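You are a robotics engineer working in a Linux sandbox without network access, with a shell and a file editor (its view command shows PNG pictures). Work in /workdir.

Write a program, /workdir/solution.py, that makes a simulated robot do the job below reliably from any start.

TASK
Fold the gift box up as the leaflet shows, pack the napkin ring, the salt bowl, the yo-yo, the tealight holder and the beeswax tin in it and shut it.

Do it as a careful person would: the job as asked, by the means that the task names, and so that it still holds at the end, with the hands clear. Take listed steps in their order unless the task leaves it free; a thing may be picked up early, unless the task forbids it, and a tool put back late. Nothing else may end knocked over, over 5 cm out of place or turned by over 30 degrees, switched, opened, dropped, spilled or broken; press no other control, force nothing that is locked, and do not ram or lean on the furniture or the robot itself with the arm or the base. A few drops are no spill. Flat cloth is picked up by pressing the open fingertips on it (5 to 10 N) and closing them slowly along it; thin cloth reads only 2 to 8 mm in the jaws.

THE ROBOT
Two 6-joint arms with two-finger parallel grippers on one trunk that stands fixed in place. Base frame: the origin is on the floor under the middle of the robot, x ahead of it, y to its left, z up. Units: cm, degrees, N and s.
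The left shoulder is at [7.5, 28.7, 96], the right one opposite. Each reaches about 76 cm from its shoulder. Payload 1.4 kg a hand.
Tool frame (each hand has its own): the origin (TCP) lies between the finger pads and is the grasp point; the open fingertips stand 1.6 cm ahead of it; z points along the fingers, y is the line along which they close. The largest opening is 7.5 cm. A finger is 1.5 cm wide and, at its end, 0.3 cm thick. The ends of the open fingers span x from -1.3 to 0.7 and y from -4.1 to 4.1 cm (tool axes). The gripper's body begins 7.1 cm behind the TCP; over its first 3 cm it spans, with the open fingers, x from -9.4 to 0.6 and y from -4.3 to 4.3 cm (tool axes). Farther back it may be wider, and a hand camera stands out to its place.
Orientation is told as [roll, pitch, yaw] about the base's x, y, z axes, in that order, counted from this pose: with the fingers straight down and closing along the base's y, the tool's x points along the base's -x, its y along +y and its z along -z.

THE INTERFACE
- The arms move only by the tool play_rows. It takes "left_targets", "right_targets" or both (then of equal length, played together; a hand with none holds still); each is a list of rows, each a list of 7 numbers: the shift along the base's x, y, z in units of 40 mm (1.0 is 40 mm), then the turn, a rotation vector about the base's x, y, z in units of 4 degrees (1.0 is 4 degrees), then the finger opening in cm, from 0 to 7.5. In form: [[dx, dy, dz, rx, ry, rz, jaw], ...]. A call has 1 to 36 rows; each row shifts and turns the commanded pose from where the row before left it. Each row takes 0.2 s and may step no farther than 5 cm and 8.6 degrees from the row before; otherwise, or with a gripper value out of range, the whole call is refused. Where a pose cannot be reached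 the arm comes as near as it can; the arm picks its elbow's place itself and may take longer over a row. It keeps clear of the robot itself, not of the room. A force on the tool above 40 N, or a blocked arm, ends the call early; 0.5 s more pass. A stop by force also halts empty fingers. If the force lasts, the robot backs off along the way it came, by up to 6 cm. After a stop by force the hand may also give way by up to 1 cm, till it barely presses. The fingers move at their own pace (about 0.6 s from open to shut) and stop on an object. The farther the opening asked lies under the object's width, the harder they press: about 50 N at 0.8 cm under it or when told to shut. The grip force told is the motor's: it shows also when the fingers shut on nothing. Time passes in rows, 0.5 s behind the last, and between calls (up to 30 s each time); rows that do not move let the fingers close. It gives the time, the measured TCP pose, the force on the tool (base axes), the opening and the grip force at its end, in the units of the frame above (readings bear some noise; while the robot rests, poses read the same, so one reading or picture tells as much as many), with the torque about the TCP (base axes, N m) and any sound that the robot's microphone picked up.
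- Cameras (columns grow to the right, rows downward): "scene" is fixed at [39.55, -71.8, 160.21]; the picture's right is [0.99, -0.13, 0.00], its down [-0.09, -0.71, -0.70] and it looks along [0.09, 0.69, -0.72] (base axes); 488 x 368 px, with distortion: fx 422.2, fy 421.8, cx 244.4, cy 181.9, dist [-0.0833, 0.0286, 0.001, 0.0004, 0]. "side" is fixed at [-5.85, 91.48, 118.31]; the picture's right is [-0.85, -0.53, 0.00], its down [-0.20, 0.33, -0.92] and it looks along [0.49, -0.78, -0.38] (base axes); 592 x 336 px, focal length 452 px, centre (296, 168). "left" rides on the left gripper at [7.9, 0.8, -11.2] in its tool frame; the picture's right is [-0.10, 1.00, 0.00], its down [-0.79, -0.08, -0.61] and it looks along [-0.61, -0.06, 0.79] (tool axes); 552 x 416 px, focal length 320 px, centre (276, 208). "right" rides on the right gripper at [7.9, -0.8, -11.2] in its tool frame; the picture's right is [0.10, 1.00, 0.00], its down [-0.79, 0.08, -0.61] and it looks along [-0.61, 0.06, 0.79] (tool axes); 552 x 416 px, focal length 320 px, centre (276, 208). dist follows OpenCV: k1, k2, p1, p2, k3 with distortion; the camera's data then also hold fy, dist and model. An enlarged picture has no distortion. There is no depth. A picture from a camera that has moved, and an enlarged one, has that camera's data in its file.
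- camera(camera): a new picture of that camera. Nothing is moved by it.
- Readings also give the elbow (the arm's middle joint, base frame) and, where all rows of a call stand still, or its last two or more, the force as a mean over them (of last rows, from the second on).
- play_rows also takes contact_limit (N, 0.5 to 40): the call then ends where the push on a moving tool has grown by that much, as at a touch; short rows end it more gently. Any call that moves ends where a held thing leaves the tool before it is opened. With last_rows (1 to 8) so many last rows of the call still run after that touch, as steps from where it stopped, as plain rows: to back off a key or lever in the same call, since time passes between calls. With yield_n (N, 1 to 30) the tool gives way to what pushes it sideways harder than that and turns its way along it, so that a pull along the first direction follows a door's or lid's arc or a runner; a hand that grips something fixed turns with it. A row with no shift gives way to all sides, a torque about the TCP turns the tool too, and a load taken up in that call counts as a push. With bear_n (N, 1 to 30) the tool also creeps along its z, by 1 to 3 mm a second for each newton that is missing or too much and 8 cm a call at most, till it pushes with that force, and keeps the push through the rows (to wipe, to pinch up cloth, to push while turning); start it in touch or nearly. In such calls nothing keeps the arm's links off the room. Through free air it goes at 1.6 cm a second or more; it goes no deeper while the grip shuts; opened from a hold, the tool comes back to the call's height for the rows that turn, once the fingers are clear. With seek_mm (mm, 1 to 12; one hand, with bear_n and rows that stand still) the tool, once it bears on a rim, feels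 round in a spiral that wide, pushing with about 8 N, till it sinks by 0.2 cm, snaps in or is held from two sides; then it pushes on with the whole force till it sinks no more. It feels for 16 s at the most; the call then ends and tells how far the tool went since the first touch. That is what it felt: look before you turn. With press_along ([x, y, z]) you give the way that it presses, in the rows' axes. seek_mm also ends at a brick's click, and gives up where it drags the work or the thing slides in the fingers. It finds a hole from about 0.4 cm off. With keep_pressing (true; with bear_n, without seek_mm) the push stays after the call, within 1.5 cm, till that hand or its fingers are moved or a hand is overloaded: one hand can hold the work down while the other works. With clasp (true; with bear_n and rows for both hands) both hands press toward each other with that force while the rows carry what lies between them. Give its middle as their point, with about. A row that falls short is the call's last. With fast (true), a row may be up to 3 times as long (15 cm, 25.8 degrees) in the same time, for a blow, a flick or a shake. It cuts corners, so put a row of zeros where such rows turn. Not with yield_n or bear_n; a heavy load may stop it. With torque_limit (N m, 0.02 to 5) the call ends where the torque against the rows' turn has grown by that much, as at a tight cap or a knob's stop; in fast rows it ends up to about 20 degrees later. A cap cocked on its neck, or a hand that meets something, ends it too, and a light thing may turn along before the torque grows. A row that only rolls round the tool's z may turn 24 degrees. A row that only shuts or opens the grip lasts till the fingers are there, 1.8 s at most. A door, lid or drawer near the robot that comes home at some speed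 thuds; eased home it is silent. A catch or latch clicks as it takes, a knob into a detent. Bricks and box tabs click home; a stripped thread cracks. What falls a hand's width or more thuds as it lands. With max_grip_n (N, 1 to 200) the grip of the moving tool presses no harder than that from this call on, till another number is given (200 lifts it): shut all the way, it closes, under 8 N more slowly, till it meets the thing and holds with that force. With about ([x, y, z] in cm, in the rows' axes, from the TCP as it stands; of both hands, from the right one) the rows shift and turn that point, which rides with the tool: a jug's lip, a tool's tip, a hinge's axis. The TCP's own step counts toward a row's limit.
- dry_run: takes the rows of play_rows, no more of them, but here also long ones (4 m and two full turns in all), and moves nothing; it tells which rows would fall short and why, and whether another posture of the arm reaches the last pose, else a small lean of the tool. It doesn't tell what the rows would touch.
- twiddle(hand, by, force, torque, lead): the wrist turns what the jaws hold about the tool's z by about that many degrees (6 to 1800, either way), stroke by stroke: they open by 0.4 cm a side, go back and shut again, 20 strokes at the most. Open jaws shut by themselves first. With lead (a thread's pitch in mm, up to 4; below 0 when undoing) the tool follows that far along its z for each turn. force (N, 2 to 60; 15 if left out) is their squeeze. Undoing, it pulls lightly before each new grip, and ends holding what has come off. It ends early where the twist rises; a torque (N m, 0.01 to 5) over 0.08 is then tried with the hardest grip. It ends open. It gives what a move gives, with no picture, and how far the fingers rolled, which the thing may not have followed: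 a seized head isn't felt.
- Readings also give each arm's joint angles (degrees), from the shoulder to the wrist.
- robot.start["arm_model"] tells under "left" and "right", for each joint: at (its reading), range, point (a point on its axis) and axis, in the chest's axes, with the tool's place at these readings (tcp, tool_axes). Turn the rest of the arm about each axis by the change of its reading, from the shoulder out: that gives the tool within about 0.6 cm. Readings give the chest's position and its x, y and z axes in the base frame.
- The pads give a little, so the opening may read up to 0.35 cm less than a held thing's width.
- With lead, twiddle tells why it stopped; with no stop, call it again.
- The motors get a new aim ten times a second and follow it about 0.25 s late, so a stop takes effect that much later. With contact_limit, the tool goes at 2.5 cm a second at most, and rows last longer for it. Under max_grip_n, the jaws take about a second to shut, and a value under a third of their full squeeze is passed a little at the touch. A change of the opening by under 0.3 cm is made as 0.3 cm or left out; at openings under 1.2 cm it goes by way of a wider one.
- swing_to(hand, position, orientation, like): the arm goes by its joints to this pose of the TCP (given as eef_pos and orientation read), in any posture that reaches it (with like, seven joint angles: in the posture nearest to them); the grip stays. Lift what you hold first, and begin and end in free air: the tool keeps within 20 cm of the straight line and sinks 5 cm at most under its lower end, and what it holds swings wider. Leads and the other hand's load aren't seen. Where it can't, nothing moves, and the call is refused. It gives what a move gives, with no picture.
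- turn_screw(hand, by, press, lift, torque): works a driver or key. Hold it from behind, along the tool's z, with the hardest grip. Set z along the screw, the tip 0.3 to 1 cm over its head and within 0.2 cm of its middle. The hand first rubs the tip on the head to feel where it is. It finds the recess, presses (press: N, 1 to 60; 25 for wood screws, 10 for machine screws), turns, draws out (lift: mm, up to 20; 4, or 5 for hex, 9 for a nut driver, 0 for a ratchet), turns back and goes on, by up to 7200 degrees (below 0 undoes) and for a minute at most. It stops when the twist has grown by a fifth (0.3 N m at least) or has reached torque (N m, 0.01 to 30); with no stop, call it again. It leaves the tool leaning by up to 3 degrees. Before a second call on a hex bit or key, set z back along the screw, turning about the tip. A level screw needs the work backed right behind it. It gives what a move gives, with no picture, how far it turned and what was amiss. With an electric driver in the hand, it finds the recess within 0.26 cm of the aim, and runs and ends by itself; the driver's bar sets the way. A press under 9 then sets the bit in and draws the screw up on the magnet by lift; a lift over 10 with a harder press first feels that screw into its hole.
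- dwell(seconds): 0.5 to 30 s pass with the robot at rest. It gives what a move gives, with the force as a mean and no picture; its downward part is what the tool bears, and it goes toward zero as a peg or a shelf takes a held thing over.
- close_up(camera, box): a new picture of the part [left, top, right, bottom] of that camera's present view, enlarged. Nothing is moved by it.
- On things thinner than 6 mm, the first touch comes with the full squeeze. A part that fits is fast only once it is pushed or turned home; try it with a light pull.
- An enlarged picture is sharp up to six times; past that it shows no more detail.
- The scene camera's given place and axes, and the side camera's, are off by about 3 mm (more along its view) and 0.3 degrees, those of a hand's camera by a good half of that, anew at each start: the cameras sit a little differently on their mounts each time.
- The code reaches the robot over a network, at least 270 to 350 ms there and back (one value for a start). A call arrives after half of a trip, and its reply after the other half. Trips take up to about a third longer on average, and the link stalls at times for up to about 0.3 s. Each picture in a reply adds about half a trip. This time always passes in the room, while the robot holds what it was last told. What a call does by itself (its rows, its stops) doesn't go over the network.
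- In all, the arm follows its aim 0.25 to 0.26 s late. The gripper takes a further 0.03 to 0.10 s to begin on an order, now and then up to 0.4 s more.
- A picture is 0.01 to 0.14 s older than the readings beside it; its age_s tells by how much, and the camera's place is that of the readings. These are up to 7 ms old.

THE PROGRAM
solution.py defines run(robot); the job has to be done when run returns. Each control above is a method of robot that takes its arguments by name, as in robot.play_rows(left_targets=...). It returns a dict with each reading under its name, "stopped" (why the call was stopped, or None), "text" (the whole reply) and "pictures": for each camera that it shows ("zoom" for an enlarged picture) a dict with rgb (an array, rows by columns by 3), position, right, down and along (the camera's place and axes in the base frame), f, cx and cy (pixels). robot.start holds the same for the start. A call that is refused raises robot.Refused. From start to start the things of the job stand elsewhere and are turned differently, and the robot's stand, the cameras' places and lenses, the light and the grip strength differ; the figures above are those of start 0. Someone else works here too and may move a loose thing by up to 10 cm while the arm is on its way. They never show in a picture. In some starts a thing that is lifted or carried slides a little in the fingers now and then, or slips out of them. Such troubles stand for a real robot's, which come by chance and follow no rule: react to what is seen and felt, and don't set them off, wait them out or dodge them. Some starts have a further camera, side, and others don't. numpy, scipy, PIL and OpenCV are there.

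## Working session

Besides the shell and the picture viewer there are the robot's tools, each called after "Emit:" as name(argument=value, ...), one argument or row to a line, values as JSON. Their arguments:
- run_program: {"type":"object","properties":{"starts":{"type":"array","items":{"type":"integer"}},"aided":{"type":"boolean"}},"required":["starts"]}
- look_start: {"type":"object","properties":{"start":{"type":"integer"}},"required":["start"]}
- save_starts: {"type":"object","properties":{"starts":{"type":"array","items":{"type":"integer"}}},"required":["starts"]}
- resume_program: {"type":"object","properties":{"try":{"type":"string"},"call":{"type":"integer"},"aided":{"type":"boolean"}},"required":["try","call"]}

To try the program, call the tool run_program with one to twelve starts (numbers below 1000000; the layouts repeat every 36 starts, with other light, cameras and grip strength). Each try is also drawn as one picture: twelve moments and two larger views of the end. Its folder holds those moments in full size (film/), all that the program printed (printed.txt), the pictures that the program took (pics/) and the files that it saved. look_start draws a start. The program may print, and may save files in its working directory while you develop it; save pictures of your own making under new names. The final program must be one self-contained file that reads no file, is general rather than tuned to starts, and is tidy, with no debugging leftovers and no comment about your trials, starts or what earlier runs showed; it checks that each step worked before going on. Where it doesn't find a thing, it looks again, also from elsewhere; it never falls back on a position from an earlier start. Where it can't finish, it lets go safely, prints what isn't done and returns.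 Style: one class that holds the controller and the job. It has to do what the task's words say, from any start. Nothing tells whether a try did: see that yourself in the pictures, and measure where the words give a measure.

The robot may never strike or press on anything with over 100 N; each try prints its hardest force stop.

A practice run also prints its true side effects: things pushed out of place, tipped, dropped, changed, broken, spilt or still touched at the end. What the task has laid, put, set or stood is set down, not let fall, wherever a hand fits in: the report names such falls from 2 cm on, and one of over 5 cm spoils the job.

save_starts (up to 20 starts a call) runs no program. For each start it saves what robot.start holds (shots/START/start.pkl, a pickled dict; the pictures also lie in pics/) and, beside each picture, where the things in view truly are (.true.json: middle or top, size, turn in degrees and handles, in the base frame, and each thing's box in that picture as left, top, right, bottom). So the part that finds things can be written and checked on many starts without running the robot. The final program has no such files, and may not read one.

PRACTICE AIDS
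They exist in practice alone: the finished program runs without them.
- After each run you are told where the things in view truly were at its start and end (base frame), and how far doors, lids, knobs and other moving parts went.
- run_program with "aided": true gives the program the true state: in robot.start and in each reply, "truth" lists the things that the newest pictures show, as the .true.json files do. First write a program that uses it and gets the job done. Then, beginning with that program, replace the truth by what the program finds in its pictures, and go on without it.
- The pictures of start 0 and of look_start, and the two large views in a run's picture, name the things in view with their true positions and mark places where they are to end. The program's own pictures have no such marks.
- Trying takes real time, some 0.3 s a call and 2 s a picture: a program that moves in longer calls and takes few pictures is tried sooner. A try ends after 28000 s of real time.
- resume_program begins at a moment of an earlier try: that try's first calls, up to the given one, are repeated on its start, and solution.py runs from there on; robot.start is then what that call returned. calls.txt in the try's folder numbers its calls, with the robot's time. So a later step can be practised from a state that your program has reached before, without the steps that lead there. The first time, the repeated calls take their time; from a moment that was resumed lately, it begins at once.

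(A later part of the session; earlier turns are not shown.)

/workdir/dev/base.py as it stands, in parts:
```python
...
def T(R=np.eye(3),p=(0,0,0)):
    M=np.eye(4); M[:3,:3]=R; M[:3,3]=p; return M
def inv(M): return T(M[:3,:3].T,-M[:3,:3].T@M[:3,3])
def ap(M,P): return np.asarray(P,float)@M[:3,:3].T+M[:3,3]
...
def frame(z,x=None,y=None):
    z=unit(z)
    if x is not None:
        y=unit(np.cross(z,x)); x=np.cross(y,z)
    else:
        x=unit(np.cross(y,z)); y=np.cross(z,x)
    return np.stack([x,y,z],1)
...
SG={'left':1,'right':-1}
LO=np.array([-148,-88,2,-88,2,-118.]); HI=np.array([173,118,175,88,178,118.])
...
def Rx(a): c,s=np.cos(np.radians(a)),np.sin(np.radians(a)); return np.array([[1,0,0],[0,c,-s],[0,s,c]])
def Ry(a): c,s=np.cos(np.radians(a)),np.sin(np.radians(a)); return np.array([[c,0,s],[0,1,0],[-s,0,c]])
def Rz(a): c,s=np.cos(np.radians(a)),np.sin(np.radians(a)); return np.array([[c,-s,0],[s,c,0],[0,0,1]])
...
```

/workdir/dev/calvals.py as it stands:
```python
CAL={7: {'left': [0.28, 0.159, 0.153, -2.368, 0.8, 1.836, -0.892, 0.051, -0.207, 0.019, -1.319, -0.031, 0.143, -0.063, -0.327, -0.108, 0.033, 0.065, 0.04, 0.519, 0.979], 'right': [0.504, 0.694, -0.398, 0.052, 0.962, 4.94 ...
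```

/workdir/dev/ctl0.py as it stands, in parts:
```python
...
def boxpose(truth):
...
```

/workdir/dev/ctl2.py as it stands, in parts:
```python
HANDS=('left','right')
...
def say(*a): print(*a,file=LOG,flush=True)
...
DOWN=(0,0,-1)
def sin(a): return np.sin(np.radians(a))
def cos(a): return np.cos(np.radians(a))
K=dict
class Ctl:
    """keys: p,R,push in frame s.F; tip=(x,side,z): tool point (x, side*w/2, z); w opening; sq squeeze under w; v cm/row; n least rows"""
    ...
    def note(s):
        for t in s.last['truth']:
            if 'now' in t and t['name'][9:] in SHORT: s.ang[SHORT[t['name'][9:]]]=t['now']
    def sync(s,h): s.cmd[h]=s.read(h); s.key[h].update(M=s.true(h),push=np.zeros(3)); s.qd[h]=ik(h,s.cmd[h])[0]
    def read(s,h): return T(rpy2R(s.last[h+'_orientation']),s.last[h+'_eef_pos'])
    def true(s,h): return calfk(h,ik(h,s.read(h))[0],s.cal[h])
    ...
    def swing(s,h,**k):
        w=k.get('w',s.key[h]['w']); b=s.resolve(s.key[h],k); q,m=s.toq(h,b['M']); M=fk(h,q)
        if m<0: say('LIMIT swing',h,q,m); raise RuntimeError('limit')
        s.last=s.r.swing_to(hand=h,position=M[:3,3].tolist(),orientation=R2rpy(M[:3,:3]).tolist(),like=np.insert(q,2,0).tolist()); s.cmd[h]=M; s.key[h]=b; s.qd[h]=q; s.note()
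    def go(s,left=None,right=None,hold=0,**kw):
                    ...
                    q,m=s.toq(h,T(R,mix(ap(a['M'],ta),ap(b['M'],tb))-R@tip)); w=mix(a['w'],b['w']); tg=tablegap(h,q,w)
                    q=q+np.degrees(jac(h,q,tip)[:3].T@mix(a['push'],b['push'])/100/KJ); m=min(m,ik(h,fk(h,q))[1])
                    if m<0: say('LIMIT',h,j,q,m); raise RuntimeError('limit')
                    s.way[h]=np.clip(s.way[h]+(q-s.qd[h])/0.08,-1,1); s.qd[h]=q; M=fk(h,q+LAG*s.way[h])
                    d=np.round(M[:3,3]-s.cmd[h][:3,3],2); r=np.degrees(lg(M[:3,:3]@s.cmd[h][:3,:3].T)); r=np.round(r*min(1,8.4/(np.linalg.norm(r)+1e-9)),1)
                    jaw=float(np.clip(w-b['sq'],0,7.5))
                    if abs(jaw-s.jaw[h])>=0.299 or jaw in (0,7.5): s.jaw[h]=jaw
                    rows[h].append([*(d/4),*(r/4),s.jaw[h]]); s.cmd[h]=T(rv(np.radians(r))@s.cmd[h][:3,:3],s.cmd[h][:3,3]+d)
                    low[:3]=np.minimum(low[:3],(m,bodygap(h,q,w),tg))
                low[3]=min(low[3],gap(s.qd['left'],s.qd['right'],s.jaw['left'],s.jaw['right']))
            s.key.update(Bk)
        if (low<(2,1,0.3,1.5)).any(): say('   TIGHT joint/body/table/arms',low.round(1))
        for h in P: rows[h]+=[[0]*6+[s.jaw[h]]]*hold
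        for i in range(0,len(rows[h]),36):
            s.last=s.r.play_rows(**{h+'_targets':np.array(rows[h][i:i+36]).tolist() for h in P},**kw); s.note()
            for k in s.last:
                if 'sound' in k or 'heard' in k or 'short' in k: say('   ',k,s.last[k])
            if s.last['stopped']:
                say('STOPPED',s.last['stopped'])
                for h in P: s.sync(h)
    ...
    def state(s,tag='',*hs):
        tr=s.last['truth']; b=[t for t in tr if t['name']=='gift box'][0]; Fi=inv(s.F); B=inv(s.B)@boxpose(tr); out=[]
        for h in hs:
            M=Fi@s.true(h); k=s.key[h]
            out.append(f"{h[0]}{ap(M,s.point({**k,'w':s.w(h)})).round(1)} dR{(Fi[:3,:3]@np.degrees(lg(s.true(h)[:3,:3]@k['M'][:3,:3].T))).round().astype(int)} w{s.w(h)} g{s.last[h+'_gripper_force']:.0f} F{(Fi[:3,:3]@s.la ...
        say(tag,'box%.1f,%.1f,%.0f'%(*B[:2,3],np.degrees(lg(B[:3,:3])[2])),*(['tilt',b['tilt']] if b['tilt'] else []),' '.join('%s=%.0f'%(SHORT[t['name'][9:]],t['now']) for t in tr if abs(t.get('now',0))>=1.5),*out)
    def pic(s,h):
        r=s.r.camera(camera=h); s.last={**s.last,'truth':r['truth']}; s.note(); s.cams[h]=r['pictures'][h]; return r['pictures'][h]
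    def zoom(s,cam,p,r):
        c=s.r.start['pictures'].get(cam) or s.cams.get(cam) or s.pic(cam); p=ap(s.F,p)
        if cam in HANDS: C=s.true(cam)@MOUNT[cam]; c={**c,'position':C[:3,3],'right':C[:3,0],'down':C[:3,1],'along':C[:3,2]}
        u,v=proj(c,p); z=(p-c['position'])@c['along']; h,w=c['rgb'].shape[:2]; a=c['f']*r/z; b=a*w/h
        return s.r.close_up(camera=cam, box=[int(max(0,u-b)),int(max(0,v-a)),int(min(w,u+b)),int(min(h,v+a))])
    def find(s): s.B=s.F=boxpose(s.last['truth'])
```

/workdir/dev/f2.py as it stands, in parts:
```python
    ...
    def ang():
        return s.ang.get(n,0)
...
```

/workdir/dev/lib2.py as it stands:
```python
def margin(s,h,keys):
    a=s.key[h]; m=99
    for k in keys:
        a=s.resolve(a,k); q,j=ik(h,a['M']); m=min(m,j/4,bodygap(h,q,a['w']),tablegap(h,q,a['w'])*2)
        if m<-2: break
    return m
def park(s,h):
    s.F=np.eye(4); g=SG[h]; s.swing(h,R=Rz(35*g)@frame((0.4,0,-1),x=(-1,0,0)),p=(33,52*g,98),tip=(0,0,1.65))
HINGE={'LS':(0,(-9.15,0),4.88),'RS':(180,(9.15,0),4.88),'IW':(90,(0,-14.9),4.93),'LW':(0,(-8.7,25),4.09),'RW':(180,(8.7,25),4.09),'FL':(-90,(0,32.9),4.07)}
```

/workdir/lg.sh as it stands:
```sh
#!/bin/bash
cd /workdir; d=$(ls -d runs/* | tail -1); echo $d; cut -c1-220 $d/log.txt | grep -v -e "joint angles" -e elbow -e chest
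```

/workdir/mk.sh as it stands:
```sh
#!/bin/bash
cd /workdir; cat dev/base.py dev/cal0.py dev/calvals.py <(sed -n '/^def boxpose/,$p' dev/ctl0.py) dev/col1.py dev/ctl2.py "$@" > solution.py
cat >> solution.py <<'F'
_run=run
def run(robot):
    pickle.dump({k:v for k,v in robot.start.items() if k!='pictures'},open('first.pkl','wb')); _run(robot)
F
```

```bash
cd /workdir
cat >> dev/lib2.py <<'E'
RR=lambda fl,roll,pitch=0: Ry(roll)@Rx(pitch)@frame(DOWN,y=(fl,0,0))
TIPZ={'left':1.7,'right':1.55}
def fold(s,n,N=18,G=12,G2=6,top=52,goal=78,hands=HANDS,lift=40):
    s.find(); a,p,L=HINGE[n]; H=s.B@T(Rz(a),(*p,0)); s.F=H; opts=[]
    for h in hands:
        for fl in (1,-1):
            for p1 in (-35,-20,0,20,35):
                opts.append((min(3,margin(s,h,[K(R=RR(fl,r,pp),p=(2,0,0.3),tip=(0,fl,1.65),w=w) for r,pp,w in ((-4,0,7.5),(25,0,7),(top,p1,1))]))-0.01*abs(p1),h,fl,p1))
    m,h,fl,p1=max(opts); say(n,round(m,1),h,fl,p1)
    if m<0.3: return
    park(s,HANDS[h=='left']); s.F=H; go=lambda *k,**kw: s.go(**{h:list(k)},**kw); R=lambda r: RR(fl,r,p1*max(0,r-25)/(top-25))
    tip=(-0.6*np.sign(p1)*fl,fl,TIPZ[h])
    s.swing(h,R=R(0),p=(2,0,9),tip=tip,w=s.jaw[h])
    for k in range(7):
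        if n not in ('LS',): s.pic(h)
        s.find(); s.F=s.B@T(Rz(a),(*p,0)); a0=s.ang.get(n,0); d=min(3,7.1-L*cos(a0)); r0=-4 if a0<8 else 0; tr=[]
        if a0>goal: break
        go(K(R=R(r0*.7),p=(d,0,1.5+L*sin(a0)),w=7.5,sq=0),K(p=(d,0,1.2)),K(p=(d,0,0.1),v=0.4),K(R=R(r0),p=(d,0,0.3),push=(0,0,-N)),K(push=(2,0,-N),w=d+L*cos(a0)-0.3,sq=6,n=2),hold=3,max_grip_n=G if a0<8 else G2); s.state(' bit',h)
        def note(r): tr.append('%d:%.0f/%.1f/%d/%.1f'%(r,s.ang.get(n,0),s.w(h),s.last[h+'_gripper_force'],ap(inv(boxpose(s.last['truth'])@T(Rz(a),(*p,0)))@s.true(h),(0,fl*s.w(h)/2,1.7))[0]))
        if a0<8:
            w=s.w(h); go(K(w=w,sq=0.35,R=R(0)),K(R=R(20),w=w-0.3,deg=7),max_grip_n=25,hold=2); note(20)
        else:
            for r in (15,30,42,top):
                go(K(R=R(r),w=s.w(h),deg=5)); note(r)
            if s.w(h)<3: go(K(w=1),hold=5,max_grip_n=25); note(top)
            go(K(),hold=10); note(top)
        say('   ',*tr)
        go(K(w=s.w(h),sq=0),K(R=R(0),w=7.5),K(push=(0,0,0)),K(by=(0,0,6))); s.state(' free')
    return h,fl
def carry(s,h,fl,x,goal,y=0):
    s.find(); go=lambda *k,**kw: s.go(**{h:list(k)},**kw)
    go(K(R=RR(fl,0),p=(x,y,7),tip=(0,0,1.65),w=4,sq=0),K(p=(x,y,2)),K(w=0),hold=3,max_grip_n=20)
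    s.F=T(Rz(goal[2]),(*goal[:2],74)); go(K(R=RR(fl,0),p=(x,y,2.1),v=1.2,deg=3),K(p=(x,y,2),n=2),K(w=3),K(by=(0,0,7))); s.B=s.F; s.state('carried')
E
cat > dev/f3.py <<'E'
def run(robot):
    s=Ctl(robot,CAL[7])
    h,fl=fold(s,'LS'); carry(s,h,fl,-9.4,(38,14,0)); fold(s,'RS'); s.last=robot.dwell(seconds=0.5)
    fold(s,'LW',top=58,goal=84); fold(s,'RW',top=58,goal=84); fold(s,'FL',top=58,goal=84)
E
./mk.sh dev/lib2.py dev/f3.py; python3 mock.py 7 | head -3
```

```text
LW 0.5 left 1 0
   TIGHT joint/body/table/arms [23.6 -0.2  6.8 43.2]
--Exception ignored on flushing sys.stdout:
BrokenPipeError: [Errno 32] Broken pipe
```

Emit:
run_program(
  starts=[7],
  aided=true,
)

```text
start 7: the program crashed; ended at 55 s after 20 calls; force stops 0; side effects: gift box left side is still touched; picture: runs/039_start7/film.png
truly, at the start (base frame, cm): gift box middle [42.7, 7.7, 74.1], turned 23.0 degrees; napkin ring middle [27.1, -15.5, 75.2], turned 51.0 degrees; gift box inside top [42.7, 7.9, 74.3], turned 23.0 degrees; salt bowl middle [35.4, -21.7, 75.2], turned -157.0 degrees; yo-yo middle [56.1, -23.1, 75.2], turned 11.0 degrees; tealight holder middle [25.9, -23.5, 75.2], turned -94.0 degrees; beeswax tin middle [42.2, -41.3, 75.0], turned 75.0 degrees; gift box left side middle [32.1, 3.1, 74.1], turned to 0.0 degrees (shut 90.0, open 0.0); gift box left front ear middle [37.0, -8.1, 74.1], turned to -0.0 degrees (shut 90.0, open 0.0); gift box left back ear middle [27.3, 14.2, 74.1], turned to 0.0 degrees (shut 90.0, open 0.0); gift box front wall middle [47.6, -3.4, 74.1], turned to -0.0 degrees (shut 90.0, open 0.0); gift box back wall middle [37.9, 18.8, 74.1], turned to -0.0 degrees (shut 90.0, open 0.0); gift box wall top middle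 [48.7, -6.0, 74.1], turned to -0.0 degrees (shut 90.0, open 0.0); gift box inner wall middle [49.8, -8.5, 74.1], turned to 0.0 degrees (shut 90.0, open 0.0); gift box left lid wing middle [23.5, 25.6, 74.1], turned to 0.0 degrees (shut 90.0, open 0.0); gift box right side middle [53.4, 12.3, 74.1], turned to 0.0 degrees (shut 90.0, open 0.0)
truly, at the end (base frame, cm): gift box middle [44.6, 8.6, 74.1], turned 25.0 degrees; napkin ring middle [27.1, -15.5, 75.2], turned 51.0 degrees; gift box inside top [44.5, 8.8, 74.3], turned 25.0 degrees; salt bowl middle [35.4, -21.7, 75.2], turned -157.0 degrees; yo-yo middle [56.1, -23.1, 75.2], turned 11.0 degrees; tealight holder middle [25.9, -23.5, 75.2], turned -94.0 degrees; beeswax tin middle [42.2, -41.3, 75.0], turned 75.0 degrees; gift box left side middle [38.0, 5.5, 75.7], turned to 140.2 degrees (shut 90.0, open 0.0); gift box left front ear middle [43.0, -5.6, 75.9], turned to -5.7 degrees (shut 90.0, open 0.0); gift box left back ear middle [32.7, 16.4, 75.9], turned to -5.7 degrees (shut 90.0, open 0.0); gift box front wall middle [49.7, -2.4, 74.2], turned to 0.1 degrees (shut 90.0, open 0.0); gift box back wall middle [39.4, 19.6, 74.1], turned to 0.0 degrees (shut 90.0, open 0.0); gift box wall top middle [50.9, -4.9, 74.2], turned to -0.0 degrees (shut 90.0, open 0.0); gift box inner wall middle [52.0, -7.4, 74.2], turned to -0.0 degrees (shut 90.0, open 0.0); gift box right side middle [55.1, 13.5, 74.2], turned to 0.0 degrees (shut 90.0, open 0.0); gift box right front ear middle [60.2, 2.4, 74.2], turned to 0.1 degrees (shut 90.0, open 0.0)
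truly, parts that move: gift box left side turns from 90 (shut) to 0 (open) degrees: 0 at the start, 0 to 140.2 on the way, 140.2 at the end; gift box left front ear turns from 90 (shut) to 0 (open) degrees: -0 at the start, -5.7 to -0 on the way, -5.7 at the end; gift box left back ear turns from 90 (shut) to 0 (open) degrees: 0 at the start, -5.7 to 0 on the way, -5.7 at the end; gift box front wall turns from 90 (shut) to 0 (open) degrees: -0 at the start, -0 to 0.3 on the way, 0.1 at the end; gift box back wall turns from 90 (shut) to 0 (open) degrees: -0 at the start, -0 to 0.1 on the way, 0 at the end; gift box wall top turns from 90 (shut) to 0 (open) degrees: -0 at the start, -0 to -0 on the way, -0 at the end; gift box inner wall turns from 90 (shut) to 0 (open) degrees: 0 at the start, 0 to 0 on the way, -0 at the end; gift box left lid wing turns from 90 (shut) to 0 (open) degrees: 0 at the start, 0 to 0 on the way, 0 at the end
Traceback (most recent call last):
  File "solution.py", line 244, in run
    pickle.dump({k:v for k,v in robot.start.items() if k!='pictures'},open('first.pkl','wb')); _run(robot)
                                                                                               ~~~~^^^^^^^
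  File "solution.py", line 240, in run
    h,fl=fold(s,'LS'); carry(s,h,fl,-9.4,(38,14,0)); fold(s,'RS'); s.last=robot.dwell(seconds=0.5)
         ~~~~^^^^^^^^
  File "solution.py", line 229, in fold
    if s.w(h)<3: go(K(w=1),hold=5,max_grip_n=25); note(top)
                 ~~^^^^^^^^^^^^^^^^^^^^^^^^^^^^^
  File "solution.py", line 215, in <lambda>
    park(s,HANDS[h=='left']); s.F=H; go=lambda *k,**kw: s.go(**{h:list(k)},**kw); R=lambda r: RR(fl,r,p1*max(0,r-25)/(top-25))
                                                        ~~~~^^^^^^^^^^^^^^^^^^^^
  File "solution.py", line 162, in go
    if m<0: say('LIMIT',h,j,q,m); raise RuntimeError('limit')
                                  ^^^^^^^^^^^^^^^^^^^^^^^^^^^
RuntimeError: limit
```

```bash
cd /workdir && ./lg.sh | grep -v -e " bit " -e TIGHT
```

```text
runs/039_start7
LS 2.8 left 1 -20
    20:6/6.4/0/2.1
 free box0.0,-0.0,-0 LS=6
    20:37/6.4/4/2.1
 free box0.0,-0.0,0 LS=14
    15:29/5.9/5/1.4 30:44/5.2/4/1.1 42:52/4.6/4/0.5 52:62/4.2/16/0.4 52:63/4.0/5/0.4
 free box1.6,0.1,1 LS=32
LIMIT left 0 [ 19.49  86.66  38.53  74.5   49.8  -54.24] -1.5349139535063472
```

```bash
cd /workdir && python3 - <<'E'
s=open('dev/lib2.py').read()
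i=s.index("def fold"); j=s.index("def carry")
s=s[:i]+'''def fold(s,n,N=18,G=12,G2=10,top=50,goal=78,hands=HANDS):
    a,p,L=HINGE[n]; h=fl=None
    for k in range(8):
        if h and n!='LS': s.pic(h)
        s.find(); H=s.F=s.B@T(Rz(a),(*p,0)); a0=s.ang.get(n,0); d=min(3,7.1-L*cos(a0)); first=a0<8; r0=-4 if first else 0; tr=[]
        if a0>goal: break
        m,h,fl,p1=max((min(6,margin(s,g,[K(R=RR(f,r,pp),p=(dd,0,0.3),tip=(0,f,1.65),w=w) for r,pp,w,dd in ((-4,0 if first else p1,7.5,2.5),(top,p1,1,3))]))-0.03*abs(p1),g,f,p1) for g in ([h] if h else hands) for f in ([fl] if fl else (1,-1)) for p1 in (-35,-25,-15,0,15,25,35))
        if first: p1=0
        go=lambda *k,**kw: s.go(**{h:list(k)},**kw); R=lambda r: RR(fl,r,p1); tip=(-0.6*np.sign(p1)*fl,fl,TIPZ[h])
        def note(r): tr.append('%s:%.0f/%.1f/%d/%.1f'%(r,s.ang.get(n,0),s.w(h),s.last[h+'_gripper_force'],ap(inv(boxpose(s.last['truth'])@T(Rz(a),(*p,0)))@s.true(h),(0,fl*s.w(h)/2,1.7))[0]))
        if k==0: park(s,HANDS[h=='left']); s.F=H; s.swing(h,R=R(0),p=(2,0,9),tip=tip,w=s.jaw[h])
        go(K(R=R(r0*.7),p=(d,0,1.5+L*sin(a0)),w=7.5,sq=0,tip=tip),K(p=(d,0,1.2)),K(p=(d,0,0.1),v=0.4),K(R=R(r0),p=(d,0,0.3),push=(0,0,-N)),K(w=d+L*cos(a0)-0.3,sq=6,n=2),hold=2,max_grip_n=G if first else G2); note('bit')
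        w=s.w(h)
        if first: go(K(w=w,R=R(0)),K(R=R(22),w=w-0.3,deg=5),hold=2); note(22)
        else:
            go(K(R=R(top-8),w=w-1.5,deg=5)); note(top-8)
            if s.w(h)<3.2: go(K(w=1,R=R(top),n=5),hold=10); note(top)
            else: go(K(w=s.w(h),R=R(top)),hold=8); note(top)
        go(K(w=s.w(h),sq=0),K(R=R(0),w=7.5),K(push=(0,0,0)),K(by=(0,0,6))); s.state(f"{n} m{m:.1f} {h[0]}{fl} p{p1} "+' '.join(tr))
    return h,fl
'''+s[j:]
open('dev/lib2.py','w').write(s)
s=open('dev/ctl2.py').read()
s=s.replace("if m<0: say('LIMIT',h,j,q,m); raise RuntimeError('limit')","if m<-8: say('LIMIT',h,j,q,m); raise RuntimeError('limit')\n                    q=np.clip(q,np.maximum(LO,(-999,-999,22,-999,0,-999)),HI)")
open('dev/ctl2.py','w').write(s)
E
sed -i 's/(38,14,0)/(39,14,-6)/' dev/f3.py
./mk.sh dev/lib2.py dev/f3.py; python3 mock.py 7 | grep -v -e TIGHT -e '^--' | tail -3
```

```text
                                      ^^^^^^^^^^^^^^^^^^^^^^^^^^^
RuntimeError: limit
```

Emit:
run_program(
  starts=[7],
  aided=true,
)

```text
start 7: the program crashed; ended at 178 s after 55 calls; force stops 0; side effects: none; picture: runs/040_start7/film.png
truly, at the start (base frame, cm): gift box middle [42.7, 7.7, 74.1], turned 23.0 degrees; napkin ring middle [27.1, -15.5, 75.2], turned 51.0 degrees; gift box inside top [42.7, 7.9, 74.3], turned 23.0 degrees; salt bowl middle [35.4, -21.7, 75.2], turned -157.0 degrees; yo-yo middle [56.1, -23.1, 75.2], turned 11.0 degrees; tealight holder middle [25.9, -23.5, 75.2], turned -94.0 degrees; beeswax tin middle [42.2, -41.3, 75.0], turned 75.0 degrees; gift box left side middle [32.1, 3.1, 74.1], turned to 0.0 degrees (shut 90.0, open 0.0); gift box left front ear middle [37.0, -8.1, 74.1], turned to -0.0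 degrees (shut 90.0, open 0.0); gift box left back ear middle [27.3, 14.2, 74.1], turned to 0.0 degrees (shut 90.0, open 0.0); gift box front wall middle [47.6, -3.4, 74.1], turned to -0.0 degrees (shut 90.0, open 0.0); gift box back wall middle [37.9, 18.8, 74.1], turned to -0.0 degrees (shut 90.0, open 0.0); gift box wall top middle [48.7, -6.0, 74.1], turned to -0.0 degrees (shut 90.0, open 0.0); gift box inner wall middle [49.8, -8.5, 74.1], turned to 0.0 degrees (shut 90.0, open 0.0); gift box left lid wing middle [23.5, 25.6, 74.1], turned to 0.0 degrees (shut 90.0, open 0.0); gift box right side middle [53.4, 12.3, 74.1], turned to 0.0 degrees (shut 90.0, open 0.0)
truly, at the end (base frame, cm): gift box middle [34.2, 14.6, 74.2], turned -11.0 degrees; napkin ring middle [27.1, -15.5, 75.2], turned 51.0 degrees; gift box inside top [34.3, 14.8, 74.3], turned -11.0 degrees; salt bowl middle [35.4, -21.7, 75.2], turned -157.0 degrees; yo-yo middle [56.1, -23.1, 75.2], turned 11.0 degrees; tealight holder middle [25.9, -23.5, 75.2], turned -94.0 degrees; beeswax tin middle [42.2, -41.3, 75.0], turned 75.0 degrees; gift box right side middle [43.7, 12.9, 76.6], turned to 79.1 degrees (shut 90.0, open 0.0); gift box right back ear middle [45.9, 24.7, 76.5], turned to -0.4 degrees (shut 90.0, open 0.0); gift box right front ear middle [41.4, 0.8, 76.6], turned to -0.4 degrees (shut 90.0, open 0.0); gift box back wall middle [36.5, 26.6, 74.2], turned to 0.0 degrees (shut 90.0, open 0.0); gift box front wall middle [32.0, 2.7, 74.2], turned to 0.4 degrees (shut 90.0, open 0.0); gift box wall top middle [31.5, 0.0, 74.2], turned to -0.0 degrees (shut 90.0, open 0.0); gift box left side middle [24.8, 16.4, 76.6], turned to 79.4 degrees (shut 90.0, open 0.0); gift box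 inner wall middle [30.9, -2.7, 74.2], turned to -0.0 degrees (shut 90.0, open 0.0); gift box left back ear middle [27.0, 28.3, 76.5], turned to -1.1 degrees (shut 90.0, open 0.0)
truly, parts that move: gift box left side turns from 90 (shut) to 0 (open) degrees: 0 at the start, 0 to 142 on the way, 79.4 at the end; gift box left front ear turns from 90 (shut) to 0 (open) degrees: -0 at the start, -16 to -0 on the way, -1.1 at the end; gift box left back ear turns from 90 (shut) to 0 (open) degrees: 0 at the start, -16 to 0 on the way, -1.1 at the end; gift box front wall turns from 90 (shut) to 0 (open) degrees: -0 at the start, -0 to 0.4 on the way, 0.4 at the end; gift box back wall turns from 90 (shut) to 0 (open) degrees: -0 at the start, -0.1 to 0.1 on the way, 0 at the end; gift box wall top turns from 90 (shut) to 0 (open) degrees: -0 at the start, -0 to -0 on the way, -0 at the end; gift box inner wall turns from 90 (shut) to 0 (open) degrees: 0 at the start, 0 to 0 on the way, -0 at the end; gift box left lid wing turns from 90 (shut) to 0 (open) degrees: 0 at the start, 0 to 0.1 on the way, 0.1 at the end
Traceback (most recent call last):
  File "solution.py", line 238, in run
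    pickle.dump({k:v for k,v in robot.start.items() if k!='pictures'},open('first.pkl','wb')); _run(robot)
                                                                                               ~~~~^^^^^^^
  File "solution.py", line 235, in run
    fold(s,'LW',top=58,goal=84); fold(s,'RW',top=58,goal=84); fold(s,'FL',top=58,goal=84)
    ~~~~^^^^^^^^^^^^^^^^^^^^^^^
  File "solution.py", line 218, in fold
    if k==0: park(s,HANDS[h=='left']); s.F=H; s.swing(h,R=R(0),p=(2,0,9),tip=tip,w=s.jaw[h])
                                              ~~~~~~~^^^^^^^^^^^^^^^^^^^^^^^^^^^^^^^^^^^^^^^
  File "solution.py", line 148, in swing
    if m<0: say('LIMIT swing',h,q,m); raise RuntimeError('limit')
                                      ^^^^^^^^^^^^^^^^^^^^^^^^^^^
RuntimeError: limit
```

```bash
cd /workdir && ./lg.sh
```

```text
runs/040_start7
LS m4.3 l1 p0 bit:0/7.0/15/2.0 22:6/2.6/0/1.9 box-0.6,-0.2,-0 LS=6
LS m4.3 l1 p0 bit:6/7.1/9/2.1 22:12/6.0/0/2.0 box0.0,-0.0,-0 LS=12
LS m4.3 l1 p-25 bit:12/7.1/10/2.2 42:62/4.9/1/1.2 50:63/4.4/13/0.5 box1.3,0.3,1 LS=27
LS m4.3 l1 p-25 bit:28/7.1/8/2.5 42:89/4.6/5/2.3 50:81/4.0/9/0.7 box0.8,0.2,1 LS=43
LS m4.3 l1 p-25 bit:56/5.5/2/2.6 42:134/0.2/54/1.1 50:142/0.3/10/1.3 box0.2,-0.1,0 LS=81
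carried box-0.3,-0.0,0 LS=81
RS m6.0 l-1 p0 bit:0/6.2/15/1.4 22:8/4.6/0/1.9 box0.2,-0.0,0 RS=8 LS=81
RS m6.0 l-1 p0 bit:10/7.0/6/2.4 42:14/4.0/0/1.9 50:14/0.0/0/1.9 box-0.4,-0.0,-0 RS=14 LS=80
RS m6.0 l-1 p0 bit:15/6.8/7/2.3 42:14/3.2/0/1.3 50:14/0.0/2/1.5 box-0.8,-0.0,-1 RS=14 LS=80
RS m6.0 l-1 p0 bit:16/6.8/7/2.2 42:50/4.4/15/0.8 50:59/4.4/14/0.8 box-1.4,0.1,-1 RS=26 LS=80
RS m5.4 l-1 p0 bit:27/7.0/6/2.9 42:65/4.3/2/0.9 50:74/4.2/9/0.9 box-1.8,0.1,-2 RS=37 LS=79
RS m4.0 l-1 p0 bit:52/5.5/4/2.6 42:131/1.4/0/2.8 50:141/0.3/6/2.1 box-0.4,-0.1,-0 RS=79 LS=79
LIMIT swing left [ -16.44    2.11  135.37   45.37   89.56 -118.7 ] -0.7012822550635605
```

```bash
cd /workdir && tail -4 runs/040_start7/calls.txt | cut -c1-150
cat >> dev/lib2.py <<'E'
def press(s,h,x,y,pitch=25,N=16,w=7):
    g=SG[h]; s.F=s.B; R=RR(g,0,-g*pitch); tip=(0.6,0,TIPZ[h])
    s.swing(h,R=R,p=(x,y,10),tip=tip,w=s.jaw[h],sq=0)
    s.go(**{h:[K(p=(x,y,1.3),w=w),K(p=(x,y,0.1),v=0.4),K(p=(x,y,0.3),push=(0,0,-N))]})
def release(s,h): s.F=s.B; s.go(**{h:[K(push=(0,0,0)),K(by=(0,0,9))]})
def ear(s,h,sx,sy,wend=1.6):
    g=SG[h]; s.find(); go=lambda *k,**kw: s.go(**{h:list(k)},**kw)
    P=lambda u,v,z=1.6: (sx*(9.15-u),sy*(9.33-v),z); R=RR(g,0,-g*32); tip=(-0.6,-sx*g,TIPZ[h]); r=3.6
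    go(K(R=R,tip=tip,p=P(-3.5,-3.4,8),w=4.5,sq=0),K(p=P(-3.5,-3.4)),K(p=P(-1,-3.5)))
    for a in (30,60,90): go(K(p=P(r*sin(a-15),-r*cos(a-15))),K(p=P(r*sin(a),-r*cos(a)),w=5.2)); s.state(' ear%d'%a,h)
    go(K(p=P(3.5,1)),K(p=P(3,2),w=4.2),K(p=P(2.4,2.6),w=3)); s.state(' ear',h)
    go(K(p=P(wend-0.15,2.6),w=wend,n=3),hold=8,max_grip_n=20); s.state(' pinch',h)
    go(K(p=P(4.5,2.2),w=6.5,n=3),K(p=P(4.2,-1.2)),K(p=P(4.2,-1.5,8))); s.state(' free')
E
cat > dev/f4.py <<'E'
def run(robot):
    s=Ctl(robot,CAL[7]); carry(s,'left',1,9.4,(38,8,0))
    park(s,'right'); s.find(); press(s,'left',0,3)
    s.swing('right',R=RR(-1,0,32),p=(-10,-13,10))
    ear(s,'right',-1,-1); ear(s,'right',1,-1)
    release(s,'left'); s.go(left=K(p=(0,14,10))); s.find(); press(s,'right',0,-3)
    ear(s,'left',-1,1); ear(s,'left',1,1); release(s,'right'); s.zoom('scene',(0,0,2),16)
E
./mk.sh dev/lib2.py dev/f4.py
```

```text
52 174.5 s play_rows
53 174.8 s camera
54 176.3 s dwell
55 177.4 s swing_to
```

Emit:
resume_program(
  try="040_start7",
  call=54,
  aided=true,
)

```text
start 7: the program crashed; ended at 209 s after 13 calls; force stops 0; side effects: gift box is still touched; picture: runs/041_start7/film.png
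truly, at the start (base frame, cm): gift box middle [42.7, 7.7, 74.1], turned 23.0 degrees; napkin ring middle [27.1, -15.5, 75.2], turned 51.0 degrees; gift box inside top [42.7, 7.9, 74.3], turned 23.0 degrees; salt bowl middle [35.4, -21.7, 75.2], turned -157.0 degrees; yo-yo middle [56.1, -23.1, 75.2], turned 11.0 degrees; tealight holder middle [25.9, -23.5, 75.2], turned -94.0 degrees; beeswax tin middle [42.2, -41.3, 75.0], turned 75.0 degrees; gift box left side middle [32.1, 3.1, 74.1], turned to 0.0 degrees (shut 90.0, open 0.0); gift box left front ear middle [37.0, -8.1, 74.1], turned to -0.0 degrees (shut 90.0, open 0.0); gift box left back ear middle [27.3, 14.2, 74.1], turned to 0.0 degrees (shut 90.0, open 0.0); gift box front wall middle [47.6, -3.4, 74.1], turned to -0.0 degrees (shut 90.0, open 0.0); gift box back wall middle [37.9, 18.8, 74.1], turned to -0.0 degrees (shut 90.0, open 0.0); gift box wall top middle [48.7, -6.0, 74.1], turned to -0.0 degrees (shut 90.0, open 0.0); gift box inner wall middle [49.8, -8.5, 74.1], turned to 0.0 degrees (shut 90.0, open 0.0); gift box left lid wing middle [23.5, 25.6, 74.1], turned to 0.0 degrees (shut 90.0, open 0.0); gift box right side middle [53.4, 12.3, 74.1], turned to 0.0 degrees (shut 90.0, open 0.0)
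truly, at the end (base frame, cm): gift box middle [39.3, 9.0, 74.1], turned 6.0 degrees; napkin ring middle [27.1, -15.5, 75.2], turned 51.0 degrees; gift box inside top [39.3, 9.2, 74.3], turned 6.0 degrees; salt bowl middle [35.4, -21.7, 75.2], turned -157.0 degrees; yo-yo middle [56.1, -23.1, 75.2], turned 11.0 degrees; tealight holder middle [25.9, -23.5, 75.2], turned -94.0 degrees; beeswax tin middle [42.2, -41.3, 75.0], turned 75.0 degrees; gift box left front ear middle [31.3, -4.1, 76.6], turned to 4.3 degrees (shut 90.0, open 0.0); gift box left side middle [29.8, 8.0, 76.6], turned to 80.8 degrees (shut 90.0, open 0.0); gift box back wall middle [38.1, 21.1, 74.2], turned to 0.0 degrees (shut 90.0, open 0.0); gift box right side middle [48.9, 10.0, 76.6], turned to 79.0 degrees (shut 90.0, open 0.0); gift box left back ear middle [28.5, 20.1, 76.6], turned to -1.1 degrees (shut 90.0, open 0.0); gift box right back ear middle [47.7, 22.0, 76.5], turned to -0.4 degrees (shut 90.0, open 0.0); gift box front wall middle [40.5, -3.0, 74.1], turned to -0.0 degrees (shut 90.0, open 0.0); gift box wall top middle [40.8, -5.8, 74.2], turned to 0.0 degrees (shut 90.0, open 0.0); gift box inner wall middle [41.1, -8.5, 74.2], turned to 1.3 degrees (shut 90.0, open 0.0)
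truly, parts that move: gift box left side turns from 90 (shut) to 0 (open) degrees: 0 at the start, 0 to 142 on the way, 80.8 at the end; gift box left front ear turns from 90 (shut) to 0 (open) degrees: -0 at the start, -16 to 16.3 on the way, 4.3 at the end; gift box left back ear turns from 90 (shut) to 0 (open) degrees: 0 at the start, -16 to 0 on the way, -1.1 at the end; gift box front wall turns from 90 (shut) to 0 (open) degrees: -0 at the start, -5.1 to 0.4 on the way, -0 at the end; gift box back wall turns from 90 (shut) to 0 (open) degrees: -0 at the start, -0.1 to 1.1 on the way, 0 at the end; gift box wall top turns from 90 (shut) to 0 (open) degrees: -0 at the start, -0 to 3.6 on the way, 0 at the end; gift box inner wall turns from 90 (shut) to 0 (open) degrees: 0 at the start, 0 to 1.3 on the way, 1.3 at the end; gift box left lid wing turns from 90 (shut) to 0 (open) degrees: 0 at the start, 0 to 0.1 on the way, 0.1 at the end
Traceback (most recent call last):
  File "solution.py", line 254, in run
    pickle.dump({k:v for k,v in robot.start.items() if k!='pictures'},open('first.pkl','wb')); _run(robot)
                                                                                               ~~~~^^^^^^^
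  File "solution.py", line 249, in run
    ear(s,'right',-1,-1); ear(s,'right',1,-1)
                          ~~~^^^^^^^^^^^^^^^^
  File "solution.py", line 240, in ear
    go(K(R=R,tip=tip,p=P(-3.5,-3.4,8),w=4.5,sq=0),K(p=P(-3.5,-3.4)),K(p=P(-1,-3.5)))
    ~~^^^^^^^^^^^^^^^^^^^^^^^^^^^^^^^^^^^^^^^^^^^^^^^^^^^^^^^^^^^^^^^^^^^^^^^^^^^^^^
  File "solution.py", line 238, in <lambda>
    g=SG[h]; s.find(); go=lambda *k,**kw: s.go(**{h:list(k)},**kw)
                                          ~~~~^^^^^^^^^^^^^^^^^^^^
  File "solution.py", line 162, in go
    if m<-8: say('LIMIT',h,j,q,m); raise RuntimeError('limit')
                                   ^^^^^^^^^^^^^^^^^^^^^^^^^^^
RuntimeError: limit
```

```bash
cd /workdir && ./lg.sh
```

```text
runs/041_start7
carried box0.2,0.2,0 RS=79 LS=79
 ear30 box0.0,0.0,0 LFE=16 LS=99 RS=79 r[ -8.6 -12.8   1.3] dR[-1  2  1] w5.13 g0 F[-4 -1  4]
 ear60 box0.0,0.0,-0 tilt 1 LFE=16 LS=107 RS=79 WT=2 FW=-4 r[ -8.3 -12.6   1.1] dR[-3  5  0] w5.1 g0 F[-8 -6  9]
 ear90 box0.0,0.0,-0 tilt 1 LFE=16 LS=111 RS=79 WT=4 FW=-5 r[ -8.4 -12.3   1. ] dR[-6  7 -2] w5.1 g0 F[ -7 -11  11]
 ear box0.0,0.1,-0 tilt 1 LFE=16 LS=110 RS=79 FW=-5 WT=4 r[ -8.7 -11.6   1. ] dR[-10   5  -4] w2.94 g0 F[ -4 -13  15]
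 pinch box0.0,0.1,-0 LFE=15 LS=104 RS=79 FW=-2 WT=2 r[-9.5 -8.8  1.3] dR[-4  4 -1] w1.51 g0 F[-4 -4  3]
 free box1.1,0.8,6 LFE=4 LS=81 RS=79
LIMIT right 0 [ 23.01  78.06  13.76  77.08  57.84 -74.37] -25.70708298844886
```

```bash
cd /workdir
cat >> dev/lib2.py <<'E'
def gripside(s,h,sx,y,pitch=28,N=12):
    g=SG[h]; s.find(); R=RR(g,sx*7,-g*pitch); tip=(0.6,0,TIPZ[h]); x=sx*9.2
    s.go(**{h:[K(R=R,p=(x+sx*.7,y,7),tip=tip,w=4,sq=0),K(p=(x,y,1.2)),K(w=0,n=3)]},hold=2,max_grip_n=20)
    s.go(**{h:[K(p=(x,y,0.1),v=0.4),K(p=(x,y,0.3),push=(0,0,-N))]})
def letgo(s,h): s.go(**{h:[K(push=(0,0,0)),K(by=(0,0,0.3)),K(w=3,n=2),K(by=(0,0,8))]})
E
cat > dev/f4.py <<'E'
def run(robot):
    s=Ctl(robot,CAL[7]); carry(s,'left',1,9.4,(36,7.5,0))
    s.swing('right',R=RR(-1,0,32),p=(-10,-13,10))
    for sx in (1,-1):
        s.go(left=K(R=RR(1,0,-28),p=(9*sx,7,9)),right=K(p=(9*sx,-13,9)))
        gripside(s,'left',sx,5); ear(s,'right',sx,-1); letgo(s,'left'); s.go(left=K(p=(9*sx,13,9)))
        gripside(s,'right',sx,-4.5); ear(s,'left',sx,1); letgo(s,'right')
    s.go(left=K(p=(0,18,12)),right=K(p=(0,-18,12))); s.zoom('scene',(0,0,2),16)
E
./mk.sh dev/lib2.py dev/f4.py; python3 mock.py 7 41
```

```text
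 free box0.0,0.0,0 RS=79 LS=79
   TIGHT joint/body/table/arms [39.2 -3.5  6.7  9. ]
   TIGHT joint/body/table/arms [41.6 -0.8  6.6  9.4]
 ear30 box0.0,0.0,0 RS=79 LS=79 r[ -7.3 -12.5   1.5] dR[0 0 0] w5.2 g0
   TIGHT joint/body/table/arms [44.9  0.6  6.6  8.2]
--
 free box0.0,0.0,0 RS=79 LS=79
   TIGHT joint/body/table/arms [68.  -0.3  6.8  7.5]
   TIGHT joint/body/table/arms [-6.9  1.4  6.1  8.9]
   TIGHT joint/body/table/arms [-1.3  5.2  6.1 10.9]
--
 free box0.0,0.0,0 RS=79 LS=79
   TIGHT joint/body/table/arms [67.2  0.1  7.   6.5]
   TIGHT joint/body/table/arms [-4.8  5.1 13.   8.7]
mock ok 49 calls
```

```bash
cd /workdir && sed -i 's/p=P(-3.5,-3.4,8),w=4.5/p=P(-3.2,-3.4,6.5),w=1.3/; s/K(p=P(-3.5,-3.4))/K(p=P(-3.2,-3.4))/; s/K(p=P(r\*sin(a),-r\*cos(a)),w=5.2)/K(p=P(r*sin(a),-r*cos(a)),w=1.3+a\/23)/; s/P(4.2,-1.5,8)/P(4.2,-1.5,6.5)/' dev/lib2.py; sed -i 's/(36,7.5,0)/(37,7.5,0)/' dev/f4.py; sed -i "s/low\[:3\]=np.minimum/qw=q if m<low[0] else qw; low[:3]=np.minimum/; s/low.round(1))/low.round(1),qw.round() if low[0]<2 else '')/" dev/ctl2.py
./mk.sh dev/lib2.py dev/f4.py; python3 mock.py 7 41 >/dev/null; grep TIGHT /tmp/mock/log.txt
```

```text
   TIGHT joint/body/table/arms [40.1 -1.9  6.6  9.1] 
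   TIGHT joint/body/table/arms [43.   0.8  6.6  9.4] 
   TIGHT joint/body/table/arms [68.  -0.3  6.8  7.5] 
   TIGHT joint/body/table/arms [-4.1  3.4  6.1  8.9] [ -16.   16.  145.   37.   61. -118.]
   TIGHT joint/body/table/arms [ 0.4  7.4  6.1 10.4] [ -12.   22.  137.   38.   60. -118.]
   TIGHT joint/body/table/arms [67.2  0.1  7.   6.4] 
   TIGHT joint/body/table/arms [-4.8  5.1 11.6  8.9] [ -17.   20.  108.   71.   61. -118.]
```

Emit:
resume_program(
  try="040_start7",
  call=54,
  aided=true,
)

```text
start 7: the program ran to its end; ended at 308 s after 50 calls; force stops 0; side effects: none; picture: runs/042_start7/film.png
truly, at the start (base frame, cm): gift box middle [42.7, 7.7, 74.1], turned 23.0 degrees; napkin ring middle [27.1, -15.5, 75.2], turned 51.0 degrees; gift box inside top [42.7, 7.9, 74.3], turned 23.0 degrees; salt bowl middle [35.4, -21.7, 75.2], turned -157.0 degrees; yo-yo middle [56.1, -23.1, 75.2], turned 11.0 degrees; tealight holder middle [25.9, -23.5, 75.2], turned -94.0 degrees; beeswax tin middle [42.2, -41.3, 75.0], turned 75.0 degrees; gift box left side middle [32.1, 3.1, 74.1], turned to 0.0 degrees (shut 90.0, open 0.0); gift box left front ear middle [37.0, -8.1, 74.1], turned to -0.0 degrees (shut 90.0, open 0.0); gift box left back ear middle [27.3, 14.2, 74.1], turned to 0.0 degrees (shut 90.0, open 0.0); gift box front wall middle [47.6, -3.4, 74.1], turned to -0.0 degrees (shut 90.0, open 0.0); gift box back wall middle [37.9, 18.8, 74.1], turned to -0.0 degrees (shut 90.0, open 0.0); gift box wall top middle [48.7, -6.0, 74.1], turned to -0.0 degrees (shut 90.0, open 0.0); gift box inner wall middle [49.8, -8.5, 74.1], turned to 0.0 degrees (shut 90.0, open 0.0); gift box left lid wing middle [23.5, 25.6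, 74.1], turned to 0.0 degrees (shut 90.0, open 0.0); gift box right side middle [53.4, 12.3, 74.1], turned to 0.0 degrees (shut 90.0, open 0.0)
truly, at the end (base frame, cm): gift box middle [38.1, 7.8, 74.2], turned 0.0 degrees; napkin ring middle [27.1, -15.5, 75.2], turned 51.0 degrees; gift box inside top [38.1, 8.0, 74.3], turned 0.0 degrees; salt bowl middle [35.4, -21.7, 75.2], turned -157.0 degrees; yo-yo middle [56.1, -23.1, 75.2], turned 11.0 degrees; tealight holder middle [25.9, -23.5, 75.2], turned -94.0 degrees; beeswax tin middle [42.2, -41.3, 75.0], turned 75.0 degrees; gift box inner wall middle [38.1, -9.8, 74.2], turned to -0.0 degrees (shut 90.0, open 0.0); gift box wall top middle [38.1, -7.1, 74.2], turned to -0.1 degrees (shut 90.0, open 0.0); gift box lid middle [38.1, 31.6, 74.1], turned to 0.1 degrees (shut 90.0, open 0.0); gift box left back ear middle [31.3, 17.1, 77.0], turned to 92.2 degrees (shut 90.0, open 0.0); gift box front wall middle [38.1, -4.3, 74.2], turned to 0.1 degrees (shut 90.0, open 0.0); gift box left front ear middle [31.5, -1.5, 77.0], turned to 89.6 degrees (shut 90.0, open 0.0); gift box back wall middle [38.1, 20.0, 74.2], turned to -0.1 degrees (shut 90.0, open 0.0); gift box right front ear middle [44.8, -1.8, 77.1], turned to 84.6 degrees (shut 90.0, open 0.0); gift box left lid wing middle [27.5, 31.9, 74.2], turned to 0.1 degrees (shut 90.0, open 0.0)
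truly, parts that move: gift box left side turns from 90 (shut) to 0 (open) degrees: 0 at the start, 0 to 83.7 on the way, 81.1 at the end; gift box left front ear turns from 90 (shut) to 0 (open) degrees: -0 at the start, -1.3 to 161.6 on the way, 89.6 at the end; gift box left back ear turns from 90 (shut) to 0 (open) degrees: 0 at the start, -1.1 to 164.9 on the way, 92.2 at the end; gift box front wall turns from 90 (shut) to 0 (open) degrees: -0 at the start, -0 to 0.4 on the way, 0.1 at the end; gift box back wall turns from 90 (shut) to 0 (open) degrees: -0 at the start, -0.2 to 0.1 on the way, -0.1 at the end; gift box wall top turns from 90 (shut) to 0 (open) degrees: -0 at the start, -0.1 to -0 on the way, -0.1 at the end; gift box inner wall turns from 90 (shut) to 0 (open) degrees: 0 at the start, 0 to 0 on the way, -0 at the end; gift box left lid wing turns from 90 (shut) to 0 (open) degrees: 0 at the start, 0 to 0.1 on the way, 0.1 at the end
```

```bash
cd /workdir && ./lg.sh
```

```text
runs/042_start7
carried box0.3,0.1,0 RS=79 LS=79
 ear30 box0.0,-0.0,0 RFE=36 RS=82 r[  8.4 -12.5   1.9] dR[ 0 -2  0] w2.54 g0 F[ 3 -1  1]
 ear60 box0.0,-0.0,0 RFE=69 RS=82 r[  6.7 -11.2   2. ] dR[ 0 -2  0] w3.94 g0 F[-1 -2  3]
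 ear90 box0.0,-0.0,0 RFE=95 RS=82 r[ 5.7 -9.5  1.6] dR[0 0 0] w5.24 g0 F[-1 -2  0]
 ear box0.0,-0.0,0 RFE=133 RS=82 r[ 6.6 -7.2  1.4] dR[-1  0  0] w3.02 g1 F[-3 -3  2]
 pinch box-0.1,0.1,-1 RFE=156 RS=82 r[ 7.8 -7.3  1.4] dR[-1  0  0] w1.59 g1 F[0 1 0]
 free box-0.1,0.1,-1 RS=82 RFE=85
 ear30 box-0.0,-0.0,0 RBE=36 RS=82 RFE=85 l[ 8.6 12.4  2.2] dR[-1 -3  0] w2.62 g0 F[1 2 0]
 ear60 box-0.0,-0.1,0 RBE=68 RS=82 RFE=85 l[ 7.2 11.2  2.3] dR[-1 -2  0] w3.92 g0 F[0 1 2]
 ear90 box-0.0,-0.1,0 RBE=100 RS=82 RFE=85 l[6.  9.4 2. ] dR[ 0 -1  1] w5.21 g0 F[-2  1 -1]
 ear box-0.0,-0.1,0 RBE=140 RS=82 RFE=85 l[6.6 6.8 1.8] dR[0 0 0] w3.13 g0 F[-2  1  0]
 pinch box-0.2,-0.2,1 RBE=165 RS=82 RFE=85 l[8.  6.8 1.7] dR[0 0 0] w1.43 g1 F[ 0  0 -1]
 free box-0.2,-0.2,1 RS=82 RFE=85 RBE=90
 ear30 box0.0,0.0,-0 LFE=45 LS=84 RFE=85 RBE=90 r[ -8.1 -12.5   1.5] dR[0 1 0] w2.62 g0 F[-2 -1  1]
 ear60 box0.0,-0.0,-0 LFE=71 LS=84 RFE=85 RBE=90 r[ -6.3 -11.4   1.4] dR[0 1 0] w3.92 g0 F[-1 -2  1]
 ear90 box0.0,-0.0,-0 LFE=95 LS=84 RFE=85 RBE=90 r[-5.4 -9.5  1.5] dR[-1  0 -1] w5.21 g0 F[2 1 1]
 ear box0.0,-0.0,-0 LFE=128 LS=84 RFE=85 RBE=90 r[-6.3 -7.1  1.4] dR[-1  0  0] w4.05 g0 F[-2 -2  1]
 pinch box0.2,0.1,1 LFE=162 LS=83 RFE=85 RBE=90 r[-8.1 -7.   1.4] dR[-1  1  0] w1.43 g1 F[ 0  0 -1]
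 free box0.3,0.1,1 LS=83 LFE=90 RFE=85 RBE=90
 ear30 box0.0,-0.0,-0 LBE=45 LS=84 LFE=90 l[-8.4 12.3  1.9] dR[-1  2  0] w2.62 g0 F[-1  0  0]
 ear60 box0.0,-0.0,-0 LBE=76 LS=84 LFE=90 RBE=90 l[-6.7 11.1  1.8] dR[0 1 0] w3.92 g0 F[0 1 2]
 ear90 box0.0,-0.0,-0 LBE=99 LS=83 LFE=90 RBE=90 l[-5.7  9.4  1.8] dR[0 0 1] w5.21 g0 F[2 1 0]
 ear box0.1,-0.1,-1 LBE=142 LS=83 LFE=90 RBE=90 l[-7.   6.9  1.8] dR[0 0 0] w2.86 g1 F[-2  2  0]
 pinch box0.2,-0.2,-1 LBE=165 LS=83 LFE=90 RBE=90 l[-8.2  6.8  1.8] dR[0 1 0] w1.43 g1 F[ 0  0 -1]
 free box0.2,-0.2,-1 LS=83 LFE=90 LBE=92 RBE=90
```

```bash
cd /workdir && tail -1 runs/042_start7/calls.txt
sed -i "s/if 'now' in t and t\['name'\]\[9:\] in SHORT: s.ang\[SHORT\[t\['name'\]\[9:\]\]\]=t\['now'\]/&\n        s.ang['IN']=s.ang.get('IW',0)+s.ang.get('WT',0)/" dev/ctl2.py; sed -i "s/'IW':(90/'IN':(90/" dev/lib2.py
cat > dev/f5.py <<'E'
def run(robot):
    s=Ctl(robot,CAL[7]); h='right'; go=lambda *k,**kw: s.go(**{h:list(k)},**kw)
    fold(s,'IN',goal=22,hands=('right',),top=35,G=10)
    go(K(p=(-7,0,8),R=RR(1,-30),w=0,tip=(0,1,1.55)))
    s.find(); press(s,'left',0,3); s.F=s.B@T(Rz(90),(0,-9.65,0)); R=lambda r: RR(1,r)
    go(K(R=R(-45),p=(-12,0,2)),K(p=(-11.5,0,0.9),v=0.5))
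    for x,z,r,w in ((-8.5,1,-45,0),(-6.5,1.4,-45,0),(-4.5,2,-45,0),(-2.8,3.3,-40,0),(-0.5,4.2,-25,0),(-0.3,8.3,-25,6),(2.5,8,-20,6),(4,5.7,-15,6),(3.7,3.5,-5,4.4),(2.8,2,0,3.1)):
        go(K(R=R(r),p=(x,0,z),w=w,v=0.8)); s.state('%.1f,%.1f'%(x,z),h)
    s.zoom('scene',(0,0,3),10)
    go(K(p=(0.9,0,1.5),w=1.1,n=5),max_grip_n=25); s.state('closing',h)
    go(K(sq=2),hold=4); s.state('closed',h); say(s.last['text'][:300])
    go(K(w=4,sq=0,p=(2.3,0,1.5),n=2),K(by=(0,0,8))); s.state('free',h); s.zoom('scene',(0,0,3),10)
E
./mk.sh dev/lib2.py dev/f5.py
```

```text
104 307.2 s close_up
```

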